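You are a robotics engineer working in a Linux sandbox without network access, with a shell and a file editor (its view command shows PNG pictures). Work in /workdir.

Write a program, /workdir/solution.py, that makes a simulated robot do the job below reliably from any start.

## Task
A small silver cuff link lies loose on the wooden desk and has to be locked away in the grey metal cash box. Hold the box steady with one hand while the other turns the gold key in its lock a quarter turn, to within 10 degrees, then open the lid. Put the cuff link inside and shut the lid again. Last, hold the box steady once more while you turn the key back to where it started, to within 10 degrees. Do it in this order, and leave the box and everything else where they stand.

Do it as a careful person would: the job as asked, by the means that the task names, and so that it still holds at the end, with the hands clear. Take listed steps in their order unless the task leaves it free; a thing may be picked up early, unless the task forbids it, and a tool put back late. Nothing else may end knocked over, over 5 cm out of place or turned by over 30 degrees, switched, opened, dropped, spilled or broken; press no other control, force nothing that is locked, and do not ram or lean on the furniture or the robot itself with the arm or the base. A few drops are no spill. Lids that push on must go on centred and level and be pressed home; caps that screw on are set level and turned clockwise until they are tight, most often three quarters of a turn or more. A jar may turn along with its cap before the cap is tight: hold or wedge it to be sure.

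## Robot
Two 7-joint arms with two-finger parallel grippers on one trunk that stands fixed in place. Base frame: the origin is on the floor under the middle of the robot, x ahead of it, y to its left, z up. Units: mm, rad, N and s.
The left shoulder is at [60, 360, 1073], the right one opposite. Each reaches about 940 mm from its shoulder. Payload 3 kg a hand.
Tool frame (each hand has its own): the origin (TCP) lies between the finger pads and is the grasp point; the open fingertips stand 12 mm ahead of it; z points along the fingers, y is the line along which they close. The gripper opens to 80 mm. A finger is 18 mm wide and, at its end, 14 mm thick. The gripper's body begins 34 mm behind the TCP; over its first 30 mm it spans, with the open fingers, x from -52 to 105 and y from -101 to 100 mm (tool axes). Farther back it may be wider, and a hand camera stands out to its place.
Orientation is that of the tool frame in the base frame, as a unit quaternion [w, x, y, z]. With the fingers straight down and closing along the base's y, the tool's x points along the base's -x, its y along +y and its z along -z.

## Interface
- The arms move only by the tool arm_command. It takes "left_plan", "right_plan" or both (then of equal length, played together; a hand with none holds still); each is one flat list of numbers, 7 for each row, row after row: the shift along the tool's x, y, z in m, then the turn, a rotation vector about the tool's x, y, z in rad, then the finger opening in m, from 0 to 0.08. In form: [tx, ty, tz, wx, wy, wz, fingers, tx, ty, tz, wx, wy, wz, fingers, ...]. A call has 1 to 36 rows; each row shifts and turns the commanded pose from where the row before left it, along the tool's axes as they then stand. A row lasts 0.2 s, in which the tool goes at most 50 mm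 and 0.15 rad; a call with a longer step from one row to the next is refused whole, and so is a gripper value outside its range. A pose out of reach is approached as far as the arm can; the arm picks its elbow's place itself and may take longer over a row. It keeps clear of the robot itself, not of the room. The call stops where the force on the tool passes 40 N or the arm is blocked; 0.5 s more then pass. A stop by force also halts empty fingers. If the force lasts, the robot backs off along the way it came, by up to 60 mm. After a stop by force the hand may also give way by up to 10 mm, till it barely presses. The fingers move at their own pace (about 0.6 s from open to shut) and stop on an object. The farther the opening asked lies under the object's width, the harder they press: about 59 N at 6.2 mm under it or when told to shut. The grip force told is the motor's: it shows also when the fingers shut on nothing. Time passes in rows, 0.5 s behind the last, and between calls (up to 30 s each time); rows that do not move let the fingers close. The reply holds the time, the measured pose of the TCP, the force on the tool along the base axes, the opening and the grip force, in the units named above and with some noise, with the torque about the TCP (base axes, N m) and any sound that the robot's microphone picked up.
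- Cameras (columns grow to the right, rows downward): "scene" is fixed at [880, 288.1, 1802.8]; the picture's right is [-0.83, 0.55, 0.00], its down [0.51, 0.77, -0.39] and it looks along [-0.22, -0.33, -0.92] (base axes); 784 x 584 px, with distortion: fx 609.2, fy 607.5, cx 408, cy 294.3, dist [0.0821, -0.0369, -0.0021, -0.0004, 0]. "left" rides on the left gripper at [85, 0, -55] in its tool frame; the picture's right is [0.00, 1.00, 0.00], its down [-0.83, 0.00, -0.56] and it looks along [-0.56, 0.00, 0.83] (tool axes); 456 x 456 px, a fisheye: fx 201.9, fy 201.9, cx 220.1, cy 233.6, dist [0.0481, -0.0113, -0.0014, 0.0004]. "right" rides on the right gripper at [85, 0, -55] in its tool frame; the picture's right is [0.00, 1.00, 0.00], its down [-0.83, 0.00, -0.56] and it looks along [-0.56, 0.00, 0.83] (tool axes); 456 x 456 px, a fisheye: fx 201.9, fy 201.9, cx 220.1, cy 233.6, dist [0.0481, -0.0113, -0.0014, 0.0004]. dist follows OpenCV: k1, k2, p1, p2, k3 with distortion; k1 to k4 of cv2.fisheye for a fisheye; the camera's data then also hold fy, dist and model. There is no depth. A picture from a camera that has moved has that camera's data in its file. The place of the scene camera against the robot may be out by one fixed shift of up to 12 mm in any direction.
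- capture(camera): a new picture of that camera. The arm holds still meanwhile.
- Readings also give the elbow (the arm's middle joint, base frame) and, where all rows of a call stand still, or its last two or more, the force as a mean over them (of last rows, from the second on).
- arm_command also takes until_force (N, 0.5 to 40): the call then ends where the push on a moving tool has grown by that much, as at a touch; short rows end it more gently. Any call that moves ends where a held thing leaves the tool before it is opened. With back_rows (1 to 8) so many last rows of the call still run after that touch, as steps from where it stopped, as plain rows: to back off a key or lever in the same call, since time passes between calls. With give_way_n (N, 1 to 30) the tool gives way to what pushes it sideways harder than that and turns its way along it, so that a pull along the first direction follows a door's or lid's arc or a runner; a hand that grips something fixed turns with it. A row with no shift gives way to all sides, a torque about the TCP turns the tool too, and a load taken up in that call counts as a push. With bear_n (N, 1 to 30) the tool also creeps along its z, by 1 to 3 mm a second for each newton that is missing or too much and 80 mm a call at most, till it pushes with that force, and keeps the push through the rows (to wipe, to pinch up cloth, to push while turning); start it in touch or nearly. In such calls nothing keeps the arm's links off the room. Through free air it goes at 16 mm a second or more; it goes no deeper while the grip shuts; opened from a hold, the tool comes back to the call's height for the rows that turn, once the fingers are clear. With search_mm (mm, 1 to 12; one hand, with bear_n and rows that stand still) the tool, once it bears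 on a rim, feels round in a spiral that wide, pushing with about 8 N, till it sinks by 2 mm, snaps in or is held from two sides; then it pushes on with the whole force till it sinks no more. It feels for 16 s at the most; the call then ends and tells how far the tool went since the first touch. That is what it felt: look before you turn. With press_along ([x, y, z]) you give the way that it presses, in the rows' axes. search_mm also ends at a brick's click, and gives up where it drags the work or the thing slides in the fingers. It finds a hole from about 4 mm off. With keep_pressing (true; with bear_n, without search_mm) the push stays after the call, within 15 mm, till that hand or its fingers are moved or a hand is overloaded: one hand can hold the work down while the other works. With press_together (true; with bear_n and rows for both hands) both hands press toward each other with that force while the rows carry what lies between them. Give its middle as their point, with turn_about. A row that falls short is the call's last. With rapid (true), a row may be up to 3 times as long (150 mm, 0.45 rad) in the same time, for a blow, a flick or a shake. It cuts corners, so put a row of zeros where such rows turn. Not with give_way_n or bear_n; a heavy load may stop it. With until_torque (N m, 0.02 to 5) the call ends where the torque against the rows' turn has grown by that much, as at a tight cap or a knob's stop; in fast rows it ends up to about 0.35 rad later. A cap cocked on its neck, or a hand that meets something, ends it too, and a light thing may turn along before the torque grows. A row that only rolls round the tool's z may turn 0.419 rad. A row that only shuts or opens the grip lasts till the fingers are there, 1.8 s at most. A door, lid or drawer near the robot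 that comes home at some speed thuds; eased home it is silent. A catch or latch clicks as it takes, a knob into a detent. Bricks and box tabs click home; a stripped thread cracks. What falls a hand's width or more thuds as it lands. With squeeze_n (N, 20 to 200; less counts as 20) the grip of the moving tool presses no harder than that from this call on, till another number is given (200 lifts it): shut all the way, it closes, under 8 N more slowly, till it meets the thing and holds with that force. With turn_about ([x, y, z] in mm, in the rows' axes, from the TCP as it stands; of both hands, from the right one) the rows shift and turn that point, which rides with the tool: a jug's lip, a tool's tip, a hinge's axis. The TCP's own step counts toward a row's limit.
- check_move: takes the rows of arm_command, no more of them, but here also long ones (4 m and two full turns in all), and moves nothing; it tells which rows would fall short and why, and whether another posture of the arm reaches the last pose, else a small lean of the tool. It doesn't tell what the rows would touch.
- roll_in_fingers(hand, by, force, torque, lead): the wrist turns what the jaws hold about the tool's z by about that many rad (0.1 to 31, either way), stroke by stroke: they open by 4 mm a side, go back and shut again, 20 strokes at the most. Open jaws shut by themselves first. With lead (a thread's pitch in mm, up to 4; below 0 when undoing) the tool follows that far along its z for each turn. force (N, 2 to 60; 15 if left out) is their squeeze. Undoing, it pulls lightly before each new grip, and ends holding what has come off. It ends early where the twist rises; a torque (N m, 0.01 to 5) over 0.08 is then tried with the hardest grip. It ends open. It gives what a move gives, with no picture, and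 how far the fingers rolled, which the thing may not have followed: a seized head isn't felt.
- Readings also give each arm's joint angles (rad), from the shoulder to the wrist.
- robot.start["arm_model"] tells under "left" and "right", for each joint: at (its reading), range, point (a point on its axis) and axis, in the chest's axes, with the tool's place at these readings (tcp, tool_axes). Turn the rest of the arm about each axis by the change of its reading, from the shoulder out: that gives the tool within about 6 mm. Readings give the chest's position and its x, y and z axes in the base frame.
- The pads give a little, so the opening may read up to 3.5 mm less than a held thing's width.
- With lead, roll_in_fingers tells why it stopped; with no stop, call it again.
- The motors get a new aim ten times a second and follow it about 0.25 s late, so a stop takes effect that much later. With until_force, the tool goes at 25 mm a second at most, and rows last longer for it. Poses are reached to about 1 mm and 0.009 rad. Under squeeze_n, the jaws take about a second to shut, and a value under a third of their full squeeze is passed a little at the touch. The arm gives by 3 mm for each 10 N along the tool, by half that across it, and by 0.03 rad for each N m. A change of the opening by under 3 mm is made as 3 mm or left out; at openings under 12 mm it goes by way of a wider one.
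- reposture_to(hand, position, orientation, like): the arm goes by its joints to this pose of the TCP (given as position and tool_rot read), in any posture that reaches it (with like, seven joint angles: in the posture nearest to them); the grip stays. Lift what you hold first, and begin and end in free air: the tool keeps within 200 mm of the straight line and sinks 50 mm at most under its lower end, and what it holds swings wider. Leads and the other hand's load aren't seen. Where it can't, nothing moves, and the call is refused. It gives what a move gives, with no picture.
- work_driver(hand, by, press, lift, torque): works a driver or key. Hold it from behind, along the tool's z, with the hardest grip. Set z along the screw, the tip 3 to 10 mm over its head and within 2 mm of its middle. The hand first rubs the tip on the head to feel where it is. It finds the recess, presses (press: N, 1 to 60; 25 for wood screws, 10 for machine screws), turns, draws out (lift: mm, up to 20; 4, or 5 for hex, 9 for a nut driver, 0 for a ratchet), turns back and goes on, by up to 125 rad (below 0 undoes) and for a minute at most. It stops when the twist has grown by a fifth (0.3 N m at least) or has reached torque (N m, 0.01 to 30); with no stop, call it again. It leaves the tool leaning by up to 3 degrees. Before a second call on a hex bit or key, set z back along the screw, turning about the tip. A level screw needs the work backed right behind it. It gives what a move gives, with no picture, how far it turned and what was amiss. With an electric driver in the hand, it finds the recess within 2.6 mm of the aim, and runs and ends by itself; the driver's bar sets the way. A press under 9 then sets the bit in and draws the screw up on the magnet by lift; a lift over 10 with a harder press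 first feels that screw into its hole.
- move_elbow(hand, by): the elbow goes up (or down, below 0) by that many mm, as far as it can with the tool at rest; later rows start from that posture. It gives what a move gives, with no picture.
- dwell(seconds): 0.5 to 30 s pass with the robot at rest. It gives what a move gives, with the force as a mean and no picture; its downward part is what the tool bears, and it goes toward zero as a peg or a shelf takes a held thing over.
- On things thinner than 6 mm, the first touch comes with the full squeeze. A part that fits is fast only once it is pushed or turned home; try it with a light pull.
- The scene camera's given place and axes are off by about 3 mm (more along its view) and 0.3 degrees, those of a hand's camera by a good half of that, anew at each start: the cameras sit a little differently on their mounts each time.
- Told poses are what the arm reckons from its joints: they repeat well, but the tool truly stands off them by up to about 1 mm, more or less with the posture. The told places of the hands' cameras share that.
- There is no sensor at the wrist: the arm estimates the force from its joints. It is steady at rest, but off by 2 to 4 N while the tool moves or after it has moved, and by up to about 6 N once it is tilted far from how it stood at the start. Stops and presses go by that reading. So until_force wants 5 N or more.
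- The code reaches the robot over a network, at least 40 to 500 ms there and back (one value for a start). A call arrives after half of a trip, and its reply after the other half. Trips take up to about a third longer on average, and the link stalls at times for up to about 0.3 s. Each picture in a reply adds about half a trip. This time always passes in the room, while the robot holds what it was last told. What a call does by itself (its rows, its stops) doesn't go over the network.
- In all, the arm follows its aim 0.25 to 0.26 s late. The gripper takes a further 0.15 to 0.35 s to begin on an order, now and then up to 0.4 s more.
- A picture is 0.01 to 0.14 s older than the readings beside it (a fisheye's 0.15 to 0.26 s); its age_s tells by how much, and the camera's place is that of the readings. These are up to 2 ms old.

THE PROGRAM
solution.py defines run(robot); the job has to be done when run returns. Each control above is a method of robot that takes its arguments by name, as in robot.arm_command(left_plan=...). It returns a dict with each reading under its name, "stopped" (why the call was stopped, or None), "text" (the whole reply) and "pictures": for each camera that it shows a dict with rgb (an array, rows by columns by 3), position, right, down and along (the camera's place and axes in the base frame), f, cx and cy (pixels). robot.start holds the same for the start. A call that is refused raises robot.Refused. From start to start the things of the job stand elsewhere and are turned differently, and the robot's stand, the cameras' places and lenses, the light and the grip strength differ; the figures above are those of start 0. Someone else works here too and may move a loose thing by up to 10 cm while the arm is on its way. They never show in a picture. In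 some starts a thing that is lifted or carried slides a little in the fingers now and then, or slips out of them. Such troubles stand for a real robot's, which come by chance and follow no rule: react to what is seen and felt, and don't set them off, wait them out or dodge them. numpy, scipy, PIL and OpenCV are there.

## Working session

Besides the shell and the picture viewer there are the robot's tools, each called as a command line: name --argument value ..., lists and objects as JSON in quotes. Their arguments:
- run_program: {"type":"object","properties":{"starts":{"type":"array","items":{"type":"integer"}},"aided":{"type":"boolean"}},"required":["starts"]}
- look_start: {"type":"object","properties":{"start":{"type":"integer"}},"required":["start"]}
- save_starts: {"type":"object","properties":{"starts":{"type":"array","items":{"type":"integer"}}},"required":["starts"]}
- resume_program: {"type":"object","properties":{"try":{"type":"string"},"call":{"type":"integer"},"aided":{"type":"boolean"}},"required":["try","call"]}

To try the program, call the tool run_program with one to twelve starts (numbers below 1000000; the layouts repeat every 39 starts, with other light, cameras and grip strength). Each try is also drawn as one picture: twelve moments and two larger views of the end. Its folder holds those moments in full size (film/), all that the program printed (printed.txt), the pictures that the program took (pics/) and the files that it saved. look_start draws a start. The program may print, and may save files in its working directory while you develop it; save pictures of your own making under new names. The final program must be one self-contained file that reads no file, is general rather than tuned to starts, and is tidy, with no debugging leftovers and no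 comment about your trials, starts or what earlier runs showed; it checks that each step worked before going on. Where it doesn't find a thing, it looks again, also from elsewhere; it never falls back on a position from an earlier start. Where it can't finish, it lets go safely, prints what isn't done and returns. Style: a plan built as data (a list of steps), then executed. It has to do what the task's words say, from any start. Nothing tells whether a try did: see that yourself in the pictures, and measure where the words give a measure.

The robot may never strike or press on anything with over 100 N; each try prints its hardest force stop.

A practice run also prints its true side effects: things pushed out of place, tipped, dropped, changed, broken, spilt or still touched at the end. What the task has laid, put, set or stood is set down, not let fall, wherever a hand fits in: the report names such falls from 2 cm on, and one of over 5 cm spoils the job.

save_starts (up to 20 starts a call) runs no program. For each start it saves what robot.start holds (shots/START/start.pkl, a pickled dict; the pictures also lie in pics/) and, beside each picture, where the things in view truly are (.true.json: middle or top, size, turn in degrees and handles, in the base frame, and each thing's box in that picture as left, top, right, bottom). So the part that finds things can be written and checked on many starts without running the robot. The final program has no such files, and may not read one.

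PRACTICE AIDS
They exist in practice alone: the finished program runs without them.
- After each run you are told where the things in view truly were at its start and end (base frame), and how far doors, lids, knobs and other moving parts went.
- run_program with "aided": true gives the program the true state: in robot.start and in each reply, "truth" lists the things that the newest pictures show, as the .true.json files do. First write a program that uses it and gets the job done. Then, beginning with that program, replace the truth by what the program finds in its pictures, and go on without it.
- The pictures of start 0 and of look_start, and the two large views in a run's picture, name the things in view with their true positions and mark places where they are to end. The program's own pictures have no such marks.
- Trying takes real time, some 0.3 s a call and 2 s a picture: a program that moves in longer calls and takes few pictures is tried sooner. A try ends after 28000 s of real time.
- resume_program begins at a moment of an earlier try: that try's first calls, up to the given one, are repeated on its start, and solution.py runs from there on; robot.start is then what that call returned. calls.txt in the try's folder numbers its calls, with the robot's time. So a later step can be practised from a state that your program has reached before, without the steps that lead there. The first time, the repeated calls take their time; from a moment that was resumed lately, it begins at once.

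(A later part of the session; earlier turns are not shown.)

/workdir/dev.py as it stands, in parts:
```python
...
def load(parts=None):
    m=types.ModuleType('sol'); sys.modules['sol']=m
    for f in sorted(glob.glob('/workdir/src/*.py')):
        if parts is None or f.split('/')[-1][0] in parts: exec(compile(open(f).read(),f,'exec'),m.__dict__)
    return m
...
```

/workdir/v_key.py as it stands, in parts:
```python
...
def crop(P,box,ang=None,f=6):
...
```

```bash
cd /workdir; python3 -c "
from PIL import Image
d='runs/043_start708221/pics/'
ims=[Image.open(d+n+'_left.png').convert('RGB').resize((684,684),Image.LANCZOS) for n in ('388','395')]
o=Image.new('RGB',(1368,684))
for i,m in enumerate(ims): o.paste(m,(684*i,0))
o.save('v/in708221.png')"; cat dev.py log.py build.py; cat src/h_find.py | sed -n '/def link_inside/,/^def /p'
```

```text
import glob,pickle,numpy as np,types,sys,time
def load(parts=None):
    m=types.ModuleType('sol'); sys.modules['sol']=m
    for f in sorted(glob.glob('/workdir/src/*.py')):
        if parts is None or f.split('/')[-1][0] in parts: exec(compile(open(f).read(),f,'exec'),m.__dict__)
    return m
from tbl import truth
def start(i): return pickle.load(open(f'/workdir/shots/{i}/start.pkl','rb'))
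def true_box(S,i):
    b=truth(i)['cash box']; return S.pose([*b['centre'][:2],760],S.turn(S.EZ,b['yaw']-90))
from trueroom import *
def planner(S,i):
    st=start(i); return S.Planner({h:S.Arm(st,h) for h in S.HANDS},true_room(S,truth(i).get('hole punch lever',{}).get('pivot')))
def front(i): return round((truth(i)['cash box']['yaw']+90)%360-180)
def shot_tool(S,shot,h):
    c,A,half,r=shot[2][13+16*(h=='right')]; return S.pose(c+11*A[:,2],A)
def calibrated(S,d):
    m={h:S.camera_mount([s[0] for s in d[h]],shot_tool(S,d[h][-1],h)) for h in S.HANDS}
    return (lambda shot,h:S.Picture(shot[0],shot_tool(S,shot,h)@m[h],shot[1])),m
def told(S,p,w=None): return S.Picture(p,S.told_frame(p),w if p['model']=='fisheye' else None)
def unpk(S,d):
    P=S.Picture.__new__(S.Picture); P.__dict__.update(d); P.rgb=np.float32(P.rgb); return P
def log(r): return pickle.load(open(f'/workdir/runs/{r}/log.pkl','rb'))
def job_planner(S,r):
    L=log(r); i=int(r.split('start')[1])%39; st=start(i)
    if 'arms' in L: st=L['arms']
    return S.Planner({h:S.Arm(st,h) for h in S.HANDS},S.Room(L['points'].astype(float))),L
def moves(r,lo=0,hi=9999,least=1.5):
    "calls in which the true box moved or a stop came"
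    last=None
    for n,e in enumerate(log(r)['trace'],1):
        T={t['name']:t for t in e.get('truth',[])}; b=T.get('cash box')
        if b is None or 'left_position' not in e: continue
        p=np.array([*b['centre'][:2],2*b['yaw']]); d=0*p if last is None else p-last; last=p
        if lo<=n<=hi and (np.abs(d).max()>=least or e.get('stopped') and 'limit' in e['stopped']):
            print(n,e['hand'][0],'<'.join(e['who'][:3]),'d',(d/[1,1,2]).astype(int).tolist(),'lid',T.get('cash box lid',{}).get('now'),'F',*[np.round(e[h+'_contact_force']).astype(int).tolist() for h in('left','right')],(e.get('stopped') or '')[:30])
def sweep(S,r,t0=0,t1=9999,below=25):
    P,L=job_planner(S,r); last={}
    for n,e in enumerate(L['trace'],1):
        if 'left_position' not in e: continue
        h=e['hand']; q=np.array(e[h+'_joint angles'])
        if h in last and t0<=e['t']<=t1 and np.abs(q-last[h]).max()>.02:
            Q=np.linspace(last[h],q,25); arm=P.arms[h]; g=P.gaps(h,Q,[]); c=P.room(arm.centres(Q))-arm.RADII; k=np.unravel_index(c.argmin(),c.shape)
            off=0 if e['like'] is None else np.abs(q-e['like']).max()
            if g.min()<below or off>.25: print(n,round(e['t']),h[0],e['who'][1:4:2],f'gap {g.min():.0f} ball{k[1]} {c.min():.0f} at',arm.centres(Q)[k].round(),f'off {off:.2f}',q.round(1),np.round(e[h+'_contact_force']))
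        for h in S.HANDS: last[h]=np.array(e[h+'_joint angles'])

def planner(S,i):
    st=start(i); T=truth(i); pv=T.get('hole punch lever',{}).get('pivot') or [724,-280]
    p=log('031_start25')['points'] if i==25 else log('031_start4')['points']+[pv[0]-724,pv[1]+280,0]
    return S.Planner({h:S.Arm(st,h) for h in S.HANDS},S.Room(p.astype(float)))
def presses(S,r,which=None):
    "per press: forces on the box (box frame) and the box's slip"
    T=[e for e in log(r)['trace'] if 'left_position' in e]; groups=[]; box=None; key=None
    for n,e in enumerate(T):
        tt={t['name']:t for t in e.get('truth',[])}
        if 'cash box' in tt: b=tt['cash box']; box=S.pose([*b['centre'][:2],760],S.turn(S.EZ,b['yaw']-90))
        key=tt.get('cash box key',{}).get('now',key); e['B']=box; e['key']=key
        if 'press' in e['who'] or 'pinch' in e['who']:
            if not groups or groups[-1][-1]!=n-1: groups.append([])
            groups[-1].append(n)
    for k,g in enumerate(groups):
        E=[T[n] for n in g]; hs=[e['hand'] for e in E]; kh=hs[-1]; hh=S.OTHER[kh]; B0=T[g[0]-1]['B']; R=B0[:3,:3]
        z=next(np.array(e[kh+'_contact_force']) for e in E if e['hand']==kh)
        F=lambda e,h,z:((z-np.array(e[h+'_contact_force']))@R).round().astype(int).tolist()
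        D=lambda e:(lambda m:'%.0f,%.0f,%.1f'%(m[0,3],m[1,3],np.degrees(m[1,0])))(S.inverse(B0)@e['B'])
        if which is None:
            e=max(E,key=lambda e:np.linalg.norm(z-np.array(e[kh+'_contact_force'])))
            print(k,'P' if 'pinch' in E[0]['who'] else 'p',F(e,kh,z),'hold',F(e,hh,0),'at',S.carry(S.inverse(B0),e[hh+'_position'])[:2].round(),'slip',D(E[-1]),f"key {E[0]['key']:.0f}>{E[-1]['key']:.0f}")
        elif k in which:
            for e in E: print('  ',e['hand'][0],F(e,kh,z),F(e,hh,0),D(e),e['key'],(e.get('stopped') or '')[:20])
def holder(S,r,which):
    "per call of a press: key force, holder's shift and twist, true slip"
    from scipy.spatial.transform import Rotation as Ro
    T=[e for e in log(r)['trace'] if 'left_position' in e]; groups=[]; box=None; key=None
    tool=lambda e,h:S.pose(e[h+'_position'],Ro.from_quat(np.roll(e[h+'_tool_rot'],-1)).as_matrix())
    for n,e in enumerate(T):
        tt={t['name']:t for t in e.get('truth',[])}
        if 'cash box' in tt: b=tt['cash box']; box=S.pose([*b['centre'][:2],760],S.turn(S.EZ,b['yaw']-90))
        key=tt.get('cash box key',{}).get('now',key); e['B']=box; e['key']=key
        if 'press' in e['who'] or 'pinch' in e['who']:
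            if not groups or groups[-1][-1]!=n-1: groups.append([])
            groups[-1].append(n)
    for k in which:
        g=groups[k]; E=[T[n] for n in g]; kh=E[-1]['hand']; hh=S.OTHER[kh]; B0=T[g[0]-1]['B']; R=B0[:3,:3]
        E=E[[e['hand'] for e in E].index(kh)+1:]; z=np.array(E[0][kh+'_contact_force']); H0=tool(E[0],hh); print(r,k)
        for e in E:
            m=S.inverse(B0)@e['B']; H=tool(e,hh)
            print('  ',((z-e[kh+'_contact_force'])@R).round().astype(int).tolist(),((H-H0)[:3,3]@R).round(1).tolist(),np.degrees(Ro.from_matrix(H[:3,:3]@H0[:3,:3].T).as_rotvec()@R).round(1).tolist(),'%.0f,%.0f,%.1f'%(m[0,3],m[1,3],np.degrees(m[1,0])),e['key'])
            if e['hand']==hh: break
def detail(S,r,which,every=1):
    "per call of a press: force, its line in the tool frame, and where the rim is in the tool frame"
    from scipy.spatial.transform import Rotation as Ro
    T=[e for e in log(r)['trace'] if 'left_position' in e]; groups=[]; box=None; key=None
    tool=lambda e,h:S.pose(e[h+'_position'],Ro.from_quat(np.roll(e[h+'_tool_rot'],-1)).as_matrix())
    for n,e in enumerate(T):
        tt={t['name']:t for t in e.get('truth',[])}
        if 'cash box' in tt: b=tt['cash box']; box=S.pose([*b['centre'][:2],760],S.turn(S.EZ,b['yaw']-90))
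        if 'cash box key' in tt and box is not None: key=tt['cash box key']['now']; box=S.shifted(box,(tt['cash box key']['centre']-S.carry(box,S.KEY))*[1,1,0])
        e['B']=box; e['key']=key
        if 'press' in e['who'] or 'pinch' in e['who']:
            if not groups or groups[-1][-1]!=n-1: groups.append([])
            groups[-1].append(n)
    for k in which:
        E=[T[n] for n in groups[k]]; kh=E[-1]['hand']; B0=E[0]['B']; R=B0[:3,:3]
        E=E[[e['hand'] for e in E].index(kh)+1:]; z=np.array(E[0][kh+'_contact_force']); zt=np.array(E[0][kh+'_ft_torque'])
        H=S.inverse(B0)@tool(E[0],kh); print(r,k,'axes',H[:3,:3].T.round(2).tolist())
        top=max(range(len(E)),key=lambda i:np.linalg.norm(z-E[i][kh+'_contact_force']))
        for e in E[:top+1][::-1][::every][::-1]:
            W=tool(e,kh); H=S.inverse(e['B'])@W; F=(z-e[kh+'_contact_force']); M=(zt-e[kh+'_ft_torque'])*1000
            pts=S.carry(H,S.hand_points(80)); I=np.eye(4)
            ends=S.carry(S.inverse(H),[S.KEY+11*S.key_way(e['key']),S.KEY-11*S.key_way(e['key'])])
            print('  F',(F@R).round().astype(int).tolist(),'Ft',(F@W[:3,:3]).round().astype(int).tolist(),'Mt',(M@W[:3,:3]/100).round().astype(int).tolist(),'ends',ends.round().astype(int).tolist(),'desk %.0f box %.0f'%(pts[:,2].min(),S.distance(pts,S.body_solids(I)+S.lid_solids(I,0)).min()),e['key'])
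def tips(S,r,which):
    "per call of a press: force, key angle, the lower fingertip's edges in the bow's axes, the hand's least gap"
    from scipy.spatial.transform import Rotation as Ro
    T=[e for e in log(r)['trace'] if 'left_position' in e]; groups=[]; box=None; key=None; here=np.eye(4)
    tool=lambda e,h:S.pose(e[h+'_position'],Ro.from_quat(np.roll(e[h+'_tool_rot'],-1)).as_matrix())
    for n,e in enumerate(T):
        tt={t['name']:t for t in e.get('truth',[])}
        if 'cash box' in tt: b=tt['cash box']; box=S.pose([*b['centre'][:2],760],S.turn(S.EZ,b['yaw']-90))
        key=tt.get('cash box key',{}).get('now',key); e['B']=box; e['key']=key
        if 'press' in e['who'] or 'pinch' in e['who']:
            if not groups or groups[-1][-1]!=n-1: groups.append([])
            groups[-1].append(n)
    for k in which:
        E=[T[n] for n in groups[k]]; kh=E[-1]['hand']; E=[e for e in E if e['hand']==kh]; z=np.array(E[1][kh+'_contact_force']); print(r,k)
        for e in E[1:-1]:
            if 'bear' in e['who']: continue
            M=S.inverse(e['B'])@tool(e,kh); m=min((1,-1),key=lambda m:np.linalg.norm(S.carry(M,(0,47*m,12))-S.KEY)); pad,back=(S.carry(M,(0,y*m,12))-S.KEY for y in(40,54)); w=S.key_way(e['key']); nn=S.key_way(e['key']+90)
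            pts=S.hand_points(80); d=S.distance(S.carry(M,pts),S.body_solids(here)+S.lid_solids(here,0)+[S.desk_solid(here)])
            print('  F',((z-np.array(e[kh+'_contact_force']))@e['B'][:3,:3]).round().astype(int),'k',e['key'],'pad',np.array([pad[0],pad@w,pad@nn]).round(1),'back',np.array([back@w,back@nn]).round(1),'gap %.0f'%d.min(),pts[d.argmin()].round().astype(int),(e.get('stopped') or '')[:12])
import pickle,time
def T(now): return {t['name']:t for t in now.get('truth',[])}
LOG={'pics':[],'keys':[],'lids':[],'links':[],'inside':[]}; TR={}; J=[]
def tr(job):
    TR.update(T(job.hands.now)); return TR
def tbox(job):
    b=tr(job).get('cash box'); return None if b is None else pose([*b['centre'][:2],760],turn(EZ,b['yaw']-90))
def berr(job):
    t=tbox(job)
    if t is None: return ''
    m=inverse(t)@job.box; e=(m[0,3],m[1,3],np.degrees(np.arctan2(m[1,0],m[0,0])))
    return "(%.0f,%.0f,%.0f)"%e if np.abs(e).max()>2.5 else ''
def tv(job,n): return tr(job).get(n,{}).get('now')
def pk(P): return dict(P.__dict__,rgb=np.uint8(P.rgb))
def say(*a): print(*a,end='|')
def wrap(cls,name,after=None,before=None):
    f=getattr(cls,name)
    def g(s,*a,**k):
        if before: before(s,*a)
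        r=f(s,*a,**k)
        if after: after(s,r,*a)
        return r
    setattr(cls,name,g)
def fwrap(name,after):
    f=globals()[name]
    def g(*a):
        r=f(*a); after(r,*a); return r
    globals()[name]=g
def sname(k):
    d=k.detail
    if d.push is None: return f'{k.hand[0]}P{d.rolls[0]}>{d.rolls[1]}={d.end:.0f}'
    return f'{k.hand[0]}{chr(71) if d.kinds[0]=="edge" else d.kinds[0][0][0].upper()}{np.degrees(np.arctan2(d.push[1],d.push[2]))%360:.0f}={d.end:.0f}'
LAST={}
for n in ('fit_key','fit_box','fit_lid'): fwrap(n,lambda r,*a,n=n:LAST.update({n:(r,a)}))
def a_key(s,r,*a):
    s.hands.rest('left',1); (_,scores,_),(pics,box)=LAST['fit_key']; k=tv(s,'cash box key')
    LOG['keys'].append(dict(pics=[pk(p) for p in pics],box=box,tbox=tbox(s),key=k,fit=LAST['fit_box'][0][1],score=scores.max()))
    say(f"k{r if r is None else round(r)}/{k if k is None else round(k)}"+(f" s{scores.max():.2f}" if r is None or scores.max()<.5 else '')+(berr(s) if r is not None else ''))
def a_lid(s,r,*a):
    s.hands.rest('left',1); LOG['lids'].append(dict(pics=[pk(p) for p in LAST['fit_lid'][1][0]],box=s.box,lid=tv(s,'cash box lid'))); say(f"lid{r:.0f}/{tv(s,'cash box lid')}"+berr(s))
def lerr(s,p):
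    c=tr(s).get('cuff link',{}).get('centre'); return '%.0f,%.0f'%tuple(p[:2]-(c[:2] if c else 0))
def a_spots(s,r,pics,centre,half,step):
    s.hands.rest('left',1); LOG['links'].append(dict(pics=[pk(p) for p in pics],box=s.box,centre=centre,half=half,step=step,true=tr(s).get('cuff link')))
    say(f'L{len(pics)}',*[f'{100*x[0]:.0f}@{lerr(s,x[1])}' for x in r[:1]],*[f'{100*x[0]:.0f}' for x in r[1:2]])
wrap(Job,'read_key',a_key); wrap(Job,'read_lid',a_lid); wrap(Job,'spots',a_spots)
wrap(Job,'pinch',before=lambda s,w:say(sname(w))); wrap(Job,'press',before=lambda s,w:say(sname(w)))
wrap(Job,'steady',before=lambda s,w:say('h'))
wrap(Job,'haul',lambda s,r,*a:LOG['inside'].append(dict(pic=pk(s.picture(s.place.hand)),box=s.box,true=(s.hands.rest('left',1),tr(s).get('cuff link'))[1])))
fwrap('link_inside',lambda r,*a:say(f'in{int(r)}'))
wrap(Hands,'grip',lambda s,r,h,o,*a:o==0 and say(f'w{r:.0f}'))
_room=Room.__init__
def _ri(s,p): LOG['points']=np.float32(p); _room(s,p)
Room.__init__=_ri
wrap(Planner,'lid_and_link',lambda s,r,*a:r[0] and say(f"{r[0].hand[0]}{ {8:'H',70:'T',None:'K'}[r[0].detail.width]}{r[1]:.0f} {r[2].hand[0]}"))
wrap(Job,'haul',before=lambda s,r:say(f"top{r.path[:,2,3].max()-760:.0f}"))
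_att=attempt
def attempt(job,step):
    try: return _att(job,step) if step.what not in SKIP else True
    finally:
        LOG['job']={k:v for k,v in job.__dict__.items() if k in ('box','mounts','scene_shift','key','lid','link')}; LOG['truth']=dict(TR)
        say(f"[{job.hands.now['t']:.0f}s]") if step.what in ('turn the key a quarter turn','shut the lid','clear the hands') else 0; pickle.dump(LOG,open('log.pkl','wb'))
SKIP=[]
LOG['trace']=[]; LOG['routes']=[]
class Spy:
    def __init__(s,r): s.r=r
    def __getattr__(s,n):
        f=getattr(s.r,n)
        if n not in('arm_command','reposture_to','capture'): return f
        def g(**k):
            import sys
            o=f(**k); who=[]; fr=sys._getframe(1)
            while fr:
                if fr.f_code.co_name not in('g','send','<genexpr>','<listcomp>'): who.append(fr.f_code.co_name)
                fr=fr.f_back
            LOG['trace'].append(dict(call=n,who=who[:4],hand=k.get('hand') or k.get('camera') or ('left' if 'left_plan' in k else 'right'),like=k.get('like'),**{a:b for a,b in o.items() if a not in('pictures','text')}))
            return o
        return g
_ji=Job.__init__
def _jinit(s,robot): _ji(s,Spy(robot)); LOG['arms']={k:v for k,v in robot.start.items() if k!='pictures'}
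Job.__init__=_jinit
wrap(Planner,'route',lambda s,r,*a:r is None and LOG['routes'].append(a))
LOG['arms']=None
import glob,sys
parts=sys.argv[2] if len(sys.argv)>2 else None
s=''.join(open(f).read() for f in sorted(glob.glob('/workdir/src/*.py')) if parts is None or f.split('/')[-1][0] in parts)
if len(sys.argv)>1 and sys.argv[1]!='-':
    for f in sys.argv[1].split(','): s+='\n\n'+open(f).read()
open('/workdir/solution.py','w').write(s); print(len(s.split('\n')),'lines')
def link_inside(picture, box, step=2.0):
    """Whether a patch that is warmer than the grey round it shows on the floor of the open box."""
    floor = level_grid((0, 0, WALL + 4), (FRONT - 9, SIDE - 9), step)
    eye = carry(inverse(box), picture.position)
    at_rim = floor + (eye - floor) * (RIM - WALL - 4) / (eye[2] - WALL - 4)
    seen = picture.shows(carry(box, floor)) & (np.abs(at_rim[..., :2]) < [FRONT - 7, SIDE - 7]).all(-1)
    tint = seen * warmth(picture.colours(carry(box, floor)).clip(0))
    patch, around = (ndimage.gaussian_filter(tint, size) / (ndimage.gaussian_filter(1.0 * seen, size) + 0.02)
                     for size in (3 / step, 14 / step))
    return (patch - around)[seen].max(initial=0) > 0.06


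def bare_spots(pictures, near, free, step=4.0):
```

View /workdir/v/in708221.png

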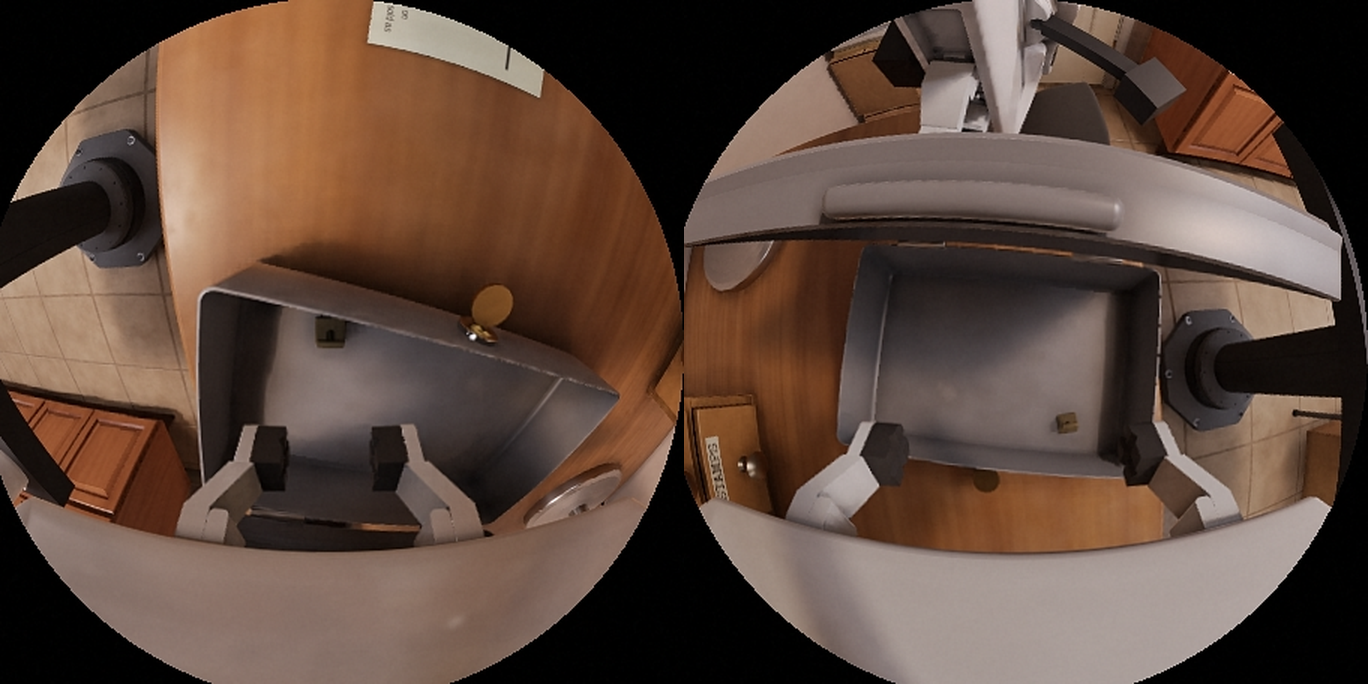

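View /workdir/runs/043_start485906/film.png

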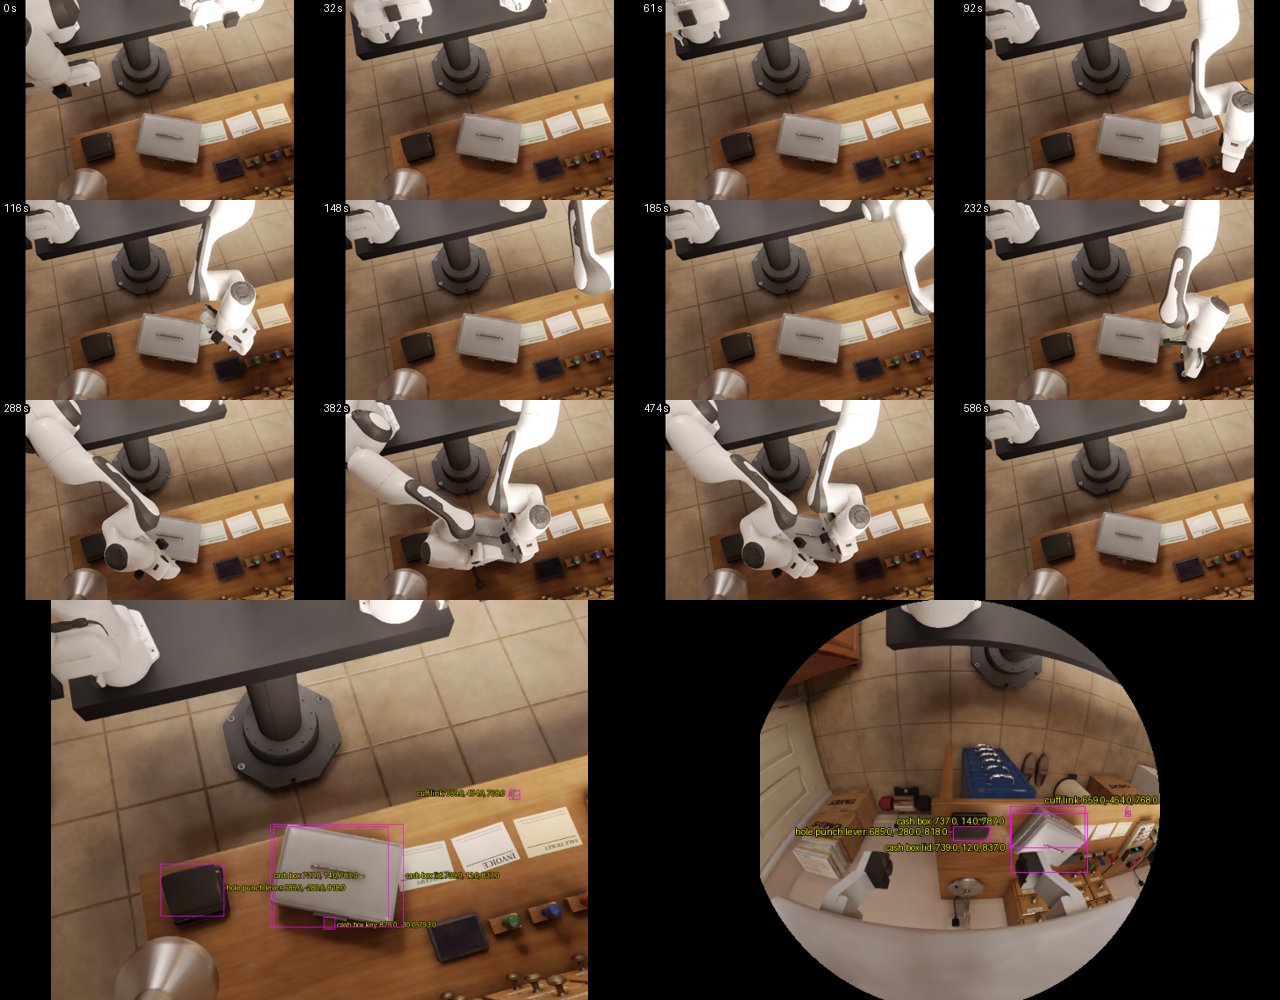

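```bash
cd /workdir; cat src/h_find.py | sed -n '/^def warmth/,/^def link_inside/p'; sed -n '/^class Picture/,/^def camera_mount/p' src/f_eyes.py; ls runs/043_start485906/pics/*.png | xargs -n1 basename | tr '\n' ' '; echo; cat runs/043_start485906/pics/050_*.json 2>/dev/null | head -c 900; grep -n capture runs/043_start485906/calls.txt | head -40 | tr '\n' ' '; nproc
```

```text
class Picture:
    """A picture with its camera's pose and lens. For a hand's camera, opening is that of its fingers."""

    def __init__(self, data, frame, opening=None):
        self.rgb = np.asarray(data["rgb"], np.float32)
        self.frame, self.position, self.opening = frame, frame[:3, 3], opening
        self.focal, self.centre = np.array([data["f"], data["fy"]]), np.array([data["cx"], data["cy"]])
        self.dist, self.fisheye = np.array(data["dist"], float), data["model"] == "fisheye"

    def pixels(self, points):
        x, y, z = np.moveaxis(carry(inverse(self.frame), points), -1, 0)
        k = self.dist
        if self.fisheye:
            r = np.hypot(x, y) + 1e-9
            t = np.arctan2(r, z)
            gain = t * np.polyval([*k[3::-1], 1], t * t) / r
            u, v = x * gain, y * gain
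        else:
            x, y = x / np.maximum(z, 1), y / np.maximum(z, 1)
            r2 = x * x + y * y
            gain = np.polyval([k[4], k[1], k[0], 1], np.minimum(r2, 1))
            u = x * gain + 2 * k[2] * x * y + k[3] * (r2 + 2 * x * x)
            v = y * gain + 2 * k[3] * x * y + k[2] * (r2 + 2 * y * y)
        return np.stack([u, v], -1) * self.focal + self.centre

    def shows(self, points):
        """Whether points are in view, and not behind the camera's own hand."""
        pixels = self.pixels(points)
        seen = ((pixels > 2) & (pixels < np.array(self.rgb.shape[1::-1]) - 3)).all(-1)
        if self.opening is not None:
            x, y, z = np.moveaxis(carry(inverse(self.frame), points) @ LENS_AXES.T, -1, 0)
            steps = LENS[0] / np.maximum(-x, 1e-3)
            across, ahead = np.abs(y * steps), LENS[2] + z * steps
            finger = (ahead < 27) & (across > self.opening / 2 - 9) & (across < self.opening / 2 + 36)
            seen &= ~(finger | (ahead < -22)) & (np.linalg.norm(pixels - self.centre, axis=-1) < 1.06 * self.focal[0])
        return seen

    def colours(self, points):
        """The colours at points, given as an array of rows and columns."""
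        u, v = np.moveaxis(np.float32(self.pixels(points)), -1, 0)
        return cv2.remap(self.rgb, u, v, cv2.INTER_CUBIC, borderMode=cv2.BORDER_REPLICATE)


def level_grid(centre, half, step):
    """A level grid of points round a centre."""
    x, y = np.meshgrid(*(np.arange(-h, h + step / 2, step) for h in np.broadcast_to(half, 2)), indexing="ij")
    return np.stack([x, y, 0 * x], -1) + centre


def warmth(colours):
    """About 0.4 for wood and brass, and about 0 for grey and white."""
    return (colours[..., 0] - colours[..., 2]) / (colours.sum(-1) + 20)


def edge_profiles(picture, points, ways, lines, offsets):
    """How well an edge, or a thin dark line, shows at offsets across each point; and the directions of the offsets."""
    across = unit(np.cross(ways, points - picture.position))
    pixel = np.linalg.norm(points - picture.position, axis=1)[:, None] / picture.focal[0]

    def colours(pixels):
        spots = points[:, None] + (offsets + pixels * pixel)[..., None] * across[:, None]
        colour = sum(picture.colours(spots + k * pixel[..., None] * ways[:, None]) for k in (-1, 0, 1)).clip(0) / 3
        return np.stack([np.log(colour.mean(-1) + 20), 3 * warmth(colour)], -1)

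    dark = np.minimum(colours(-1.7), colours(1.7))[..., 0] - colours(0)[..., 0]
    strength = np.where(lines[:, None], 3 * dark.clip(0), np.linalg.norm(colours(1) - colours(-1), axis=-1))
    return strength / (strength + 0.25), across


def fit_edges(pictures, frame, edges, spread, freedoms=np.eye(6)[:3]):
    """Moves a frame in three ways, by about the spread at most, till its edges fit the pictures; tells how well.

    For an eye, edges gives points, the edges' directions there, and which of them are thin dark lines.
    """
    moves = np.array(list(itertools.product(np.linspace(-1, 1, 13), repeat=3)))
    while True:
        offsets, profiles, levers = np.linspace(-3, 3, 97) * spread, [], []
        for picture in pictures:
            points, ways, lines = edges(carry(inverse(frame), picture.position))
            seen = picture.shows(carry(frame, points))
            if seen.any():
                profile, across = edge_profiles(picture, carry(frame, points[seen]), ways[seen] @ frame[:3, :3].T,
                                                lines[seen], offsets)
                across = across @ frame[:3, :3]
                profiles.append(profile)
                levers.append(np.hstack([across, np.cross(points[seen], across)]) @ freedoms.T)
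        if not profiles:
            return frame, 0.0
        profiles, levers = np.vstack(profiles), np.vstack(levers)
        scores = profiles[np.arange(len(levers)), np.int32(48.5 + 16 * moves @ levers.T).clip(0, 96)].mean(1)
        move = spread * moves[scores.argmax()] @ freedoms
        frame = frame @ pose(move[:3], Rotation.from_rotvec(move[3:]).as_matrix())
        if spread < 2:
            return frame, scores.max()
        spread /= 3


def finger_edges(_):
    """The outlines of the open fingers and their dark pads, as the hand's camera sees them."""
    ends = np.array([[(49.4, -4), (49.4, 9)], [(54.7, -4), (54.7, 9)], [(40, 10.4), (54, 10.4)],
                     [(56.3, -5.5), (66.5, -20.5)], [(47.5, -5.5), (39.8, -13.5)], [(33.5, -14), (38.5, -14)]])
    ends = np.insert(np.vstack([ends, ends * [-1, 1]]), 0, FINGER_WIDE / 2, axis=2)
    points = np.linspace(ends[:, 0], ends[:, 1], 8).reshape(-1, 3)
    return points, np.tile(unit(ends[:, 1] - ends[:, 0]), (8, 1)), np.zeros(len(points), bool)


def camera_mount(shots, tool):
000_left.png 000_right.png 000_scene.png 008_left.png 012_left.png 015_left.png 019_left.png 022_left.png 026_right.png 029_right.png 033_right.png 036_right.png 040_right.png 041_scene.png 052_left.png 059_left.png 064_left.png 069_left.png 075_left.png 080_left.png 084_left.png 093_left.png 096_left.png 107_left.png 115_left.png 119_left.png 125_left.png 132_left.png 137_left.png 143_left.png 146_left.png 152_left.png 156_left.png 165_left.png 176_left.png 182_left.png 189_left.png 201_right.png 207_right.png 273_right.png 280_right.png 321_right.png 326_right.png 369_right.png 376_right.png 
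7:7 10.0 s capture 10:10 13.1 s capture 13:13 16.3 s capture 16:16 19.5 s capture 19:19 22.5 s capture 22:22 33.0 s capture 25:25 36.4 s capture 28:28 39.6 s capture 31:31 42.7 s capture 34:34 45.6 s capture 35:35 52.8 s capture 43:43 73.6 s capture 49:49 83.5 s capture 53:53 89.1 s capture 57:57 94.7 s capture 62:62 101.7 s capture 66:66 107.0 s capture 69:69 111.4 s capture 76:76 123.4 s capture 79:79 127.5 s capture 88:88 145.3 s capture 94:94 156.5 s capture 98:98 163.1 s capture 103:103 171.0 s capture 109:109 183.1 s capture 113:113 189.3 s capture 118:118 197.5 s capture 121:121 201.8 s capture 126:126 209.9 s capture 130:130 215.4 s capture 138:138 229.6 s capture 147:147 245.2 s capture 153:153 256.0 s capture 159:159 267.5 s capture 169:169 288.6 s capture 175:175 297.1 s capture 236:236 402.0 s capture 242:242 412.1 s capture 280:280 475.3 s capture 285:285 482.6 s capture 2
```

```bash
cd /workdir; cat src/g_room.py; cat src/f_eyes.py | head -70
```

```text
# ---------------------------------------------------------------- the room

def stereo_points(pictures, focal=170.0, half=270):
    """Points of the room, from pictures that one camera took at places side by side, facing the same way."""
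    first = pictures[0]
    u, v = np.meshgrid(np.arange(-half, half + 1.0), np.arange(-half, half / 2))
    rays = np.stack([u / focal, v / focal, np.ones_like(u)], -1) @ first.frame[:3, :3].T
    flat, size = [], u.shape[::-1]
    for picture in pictures:
        far = picture.position + 1000 * rays
        colour = np.log(picture.colours(far).clip(0) + 25)
        detail = cv2.GaussianBlur(colour, (0, 0), 0.7) - cv2.GaussianBlur(colour, (0, 0), 2.5)
        seen = cv2.erode(np.uint8(picture.shows(far)), np.ones((7, 7))) > 0
        flat.append((detail, np.float32(seen)))

    def window(image):
        return cv2.GaussianBlur(image, (0, 0), 2.0)

    def energy(image):
        return window((image * image).sum(-1))

    own, nearness, costs = energy(flat[0][0]), np.arange(0, 1 / 150, 1 / 14000), []
    for near in nearness:
        misses = []
        for picture, (detail, seen) in zip(pictures[1:], flat[1:]):
            x, y, _ = carry(inverse(first.frame), picture.position) * near * focal
            shift = np.float32([[1, 0, x], [0, 1, y]])
            detail = cv2.warpAffine(detail, shift, size)
            miss = energy(detail - flat[0][0]) / (energy(detail) + own + 1e-4)
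            misses.append(np.where(cv2.warpAffine(seen, shift, size) > 0.99, miss, 1))
        costs.append((np.minimum(misses[0], misses[2]) + np.minimum(misses[1], misses[3])) / 2)
    costs = np.array(costs)
    best = costs.argmin(0).clip(1, len(costs) - 2)
    before, least, after = (np.take_along_axis(costs, (best + k)[None], 0)[0] for k in (-1, 0, 1))
    rival = np.where(np.abs(np.arange(len(costs))[:, None, None] - best) > 3, costs, 1).min(0)
    near = (best + ((before - after) / (2 * (before + after - 2 * least) + 1e-6)).clip(-1, 1)) * nearness[1]
    slope = ndimage.gaussian_gradient_magnitude(flat[0][0].sum(-1), 0.8)
    sure = (flat[0][1] > 0) & (own > 6e-4) & (slope > 0.5 * ndimage.maximum_filter(slope, 7))
    sure &= (least < 0.2) & (rival > 2 * least + 0.03) & (near > 1 / 1500)
    return first.position + rays[sure] / near[sure, None]


class Room:
    """Tells the distance to whatever stands on the desk or hangs over it, and how far the desk's top reaches."""

    LOW, SIZE, STEP = np.array([200, -900, DESK]), (115, 190, 75), 10.0

    def __init__(self, points):
        counts = self.count(points[points[:, 2] > DESK + 22])
        taken = (counts > 0) & (27 * ndimage.uniform_filter(counts, 3) > 11.5)
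        taken[..., :15] = np.maximum.accumulate(taken[..., 14::-1], 2)[..., ::-1]
        self.field = np.float32(self.STEP * ndimage.distance_transform_edt(~taken))
        level = self.count(points)[..., 0]
        cells = np.argwhere((level > 0) & (25 * ndimage.uniform_filter(level - counts[..., :12].sum(2), 5) > 8))
        top = np.zeros(self.SIZE[:2], np.uint8)
        if len(cells):
            cv2.fillConvexPoly(top, cv2.convexHull(np.int32(cells[:, ::-1])), 1)
        self.top = self.STEP * (ndimage.distance_transform_edt(top) - ndimage.distance_transform_edt(1 - top))

    def count(self, points):
        cells = np.int32(np.round((points - self.LOW) / self.STEP))
        counts = np.zeros(self.SIZE, np.float32)
        np.add.at(counts, tuple(cells[((cells >= 0) & (cells < self.SIZE)).all(1)].T), 1)
        return counts

    def read(self, field, points):
        cells = np.moveaxis((points - self.LOW) / self.STEP, -1, 0)
        return ndimage.map_coordinates(field, cells[:field.ndim], order=1, mode="nearest")

    def __call__(self, points):
        return self.read(self.field, points) - 2

    def margin(self, points):
        """How far points lie within the edge of the desk."""
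        return self.read(self.top, points) - self.STEP


# ---------------------------------------------------------------- pictures

DESK = 760.0


def told_frame(data):
    return pose(data["position"], np.column_stack([data["right"], data["down"], data["along"]]))


class Picture:
    """A picture with its camera's pose and lens. For a hand's camera, opening is that of its fingers."""

    def __init__(self, data, frame, opening=None):
        self.rgb = np.asarray(data["rgb"], np.float32)
        self.frame, self.position, self.opening = frame, frame[:3, 3], opening
        self.focal, self.centre = np.array([data["f"], data["fy"]]), np.array([data["cx"], data["cy"]])
        self.dist, self.fisheye = np.array(data["dist"], float), data["model"] == "fisheye"

    def pixels(self, points):
        x, y, z = np.moveaxis(carry(inverse(self.frame), points), -1, 0)
        k = self.dist
        if self.fisheye:
            r = np.hypot(x, y) + 1e-9
            t = np.arctan2(r, z)
            gain = t * np.polyval([*k[3::-1], 1], t * t) / r
            u, v = x * gain, y * gain
        else:
            x, y = x / np.maximum(z, 1), y / np.maximum(z, 1)
            r2 = x * x + y * y
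            gain = np.polyval([k[4], k[1], k[0], 1], np.minimum(r2, 1))
            u = x * gain + 2 * k[2] * x * y + k[3] * (r2 + 2 * x * x)
            v = y * gain + 2 * k[3] * x * y + k[2] * (r2 + 2 * y * y)
        return np.stack([u, v], -1) * self.focal + self.centre

    def shows(self, points):
        """Whether points are in view, and not behind the camera's own hand."""
        pixels = self.pixels(points)
        seen = ((pixels > 2) & (pixels < np.array(self.rgb.shape[1::-1]) - 3)).all(-1)
        if self.opening is not None:
            x, y, z = np.moveaxis(carry(inverse(self.frame), points) @ LENS_AXES.T, -1, 0)
            steps = LENS[0] / np.maximum(-x, 1e-3)
            across, ahead = np.abs(y * steps), LENS[2] + z * steps
            finger = (ahead < 27) & (across > self.opening / 2 - 9) & (across < self.opening / 2 + 36)
            seen &= ~(finger | (ahead < -22)) & (np.linalg.norm(pixels - self.centre, axis=-1) < 1.06 * self.focal[0])
        return seen

    def colours(self, points):
        """The colours at points, given as an array of rows and columns."""
        u, v = np.moveaxis(np.float32(self.pixels(points)), -1, 0)
        return cv2.remap(self.rgb, u, v, cv2.INTER_CUBIC, borderMode=cv2.BORDER_REPLICATE)


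def level_grid(centre, half, step):
    """A level grid of points round a centre."""
    x, y = np.meshgrid(*(np.arange(-h, h + step / 2, step) for h in np.broadcast_to(half, 2)), indexing="ij")
    return np.stack([x, y, 0 * x], -1) + centre


def warmth(colours):
    """About 0.4 for wood and brass, and about 0 for grey and white."""
    return (colours[..., 0] - colours[..., 2]) / (colours.sum(-1) + 20)


def edge_profiles(picture, points, ways, lines, offsets):
    """How well an edge, or a thin dark line, shows at offsets across each point; and the directions of the offsets."""
    across = unit(np.cross(ways, points - picture.position))
    pixel = np.linalg.norm(points - picture.position, axis=1)[:, None] / picture.focal[0]
```

```bash
cd /workdir; sed -n '/^def link_spots/,/^def link_inside/p' src/h_find.py; grep -n "^def \|^[A-Z_]* = " src/h_find.py; python3 -c "
import json;print(json.load(open('runs/043_start485906/pics/052_left.json')))"; nproc; python3 -c "
from PIL import Image,ImageDraw
import glob
fs=[f for f in sorted(glob.glob('runs/043_start485906/pics/*_left.png'))]
fs=[f for f in fs if f.split('/')[-1][:3] in ('022','052','059','064','069','075','080','084','093','096','107','115','119','125','132','137','143','146','152','156')]
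o=Image.new('RGB',(5*380,4*300))
for i,f in enumerate(fs):
    m=Image.open(f).convert('RGB').resize((380,380)).crop((0,0,380,300)); ImageDraw.Draw(m).text((2,2),f.split('/')[-1],fill='yellow'); o.paste(m,(380*(i%5),300*(i//5)))
o.save('v/s485906.png')"
```

```text
def link_spots(pictures, centre, half, step, free):
    """Places round a centre that look like the link: (likeness, place), the best first.

    They have to show at one place on the centre's level in several pictures, which things on other levels do not.
    """
    grid = level_grid(centre + 6 * EZ, np.add(half, 30), step)
    maps = np.array([cv2.GaussianBlur(link_map(picture, grid, step), (0, 0), 3 / step) for picture in pictures])
    maps = np.sort(maps * [picture.shows(grid) for picture in pictures], 0)[(len(pictures) - 1) // 3:]
    likeness = maps[0] * free(grid) * (np.abs(grid - centre)[..., :2] <= half).all(-1)
    spots = []
    while len(spots) < 5 and likeness.max() > 0.02:
        at = np.unravel_index(likeness.argmax(), likeness.shape)
        gap = np.linalg.norm(grid - grid[at], axis=-1)
        spots.append((likeness[at], np.average(grid[gap < 14], 0, maps.mean(0)[gap < 14]) - 6 * EZ))
        likeness[gap < 30] = 0
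    return spots


def link_inside(picture, box, step=2.0):
7:SLIDING = np.array([(*EX, 0, 0, 0), (*EY, 0, 0, 0), (0, 0, 0, *EZ / SIDE)])     # the ways a box moves on the desk
10:def box_guesses(pictures, most=4, step=6.0):
32:def box_edges(eye):
54:def fit_box(pictures, box, spread):
58:def key_edges(angle, eye):
71:def key_fits(picture, box, angles, step=0.25, half=28, reach=16):
91:def fit_key(pictures, box):
102:def silhouette(frame, low, high, eye):
114:def open_box_edges(angle, eye):
128:def fit_lid(pictures, box):
139:def link_map(picture, grid, step):
158:def link_spots(pictures, centre, half, step, free):
176:def link_inside(picture, box, step=2.0):
188:def bare_spots(pictures, near, free, step=4.0):
{'position': [964.4, 459.5, 992.4], 'right': [0.2106, -0.9165, 0.3402], 'down': [-0.9758, -0.2181, 0.0167], 'along': [0.0589, -0.3355, -0.9402], 'f': 201.9, 'cx': 220.1, 'cy': 233.6, 'fy': 201.9, 'dist': [0.0481, -0.0113, -0.0014, 0.0004], 'model': 'fisheye', 'age_s': 0.23}
2
```

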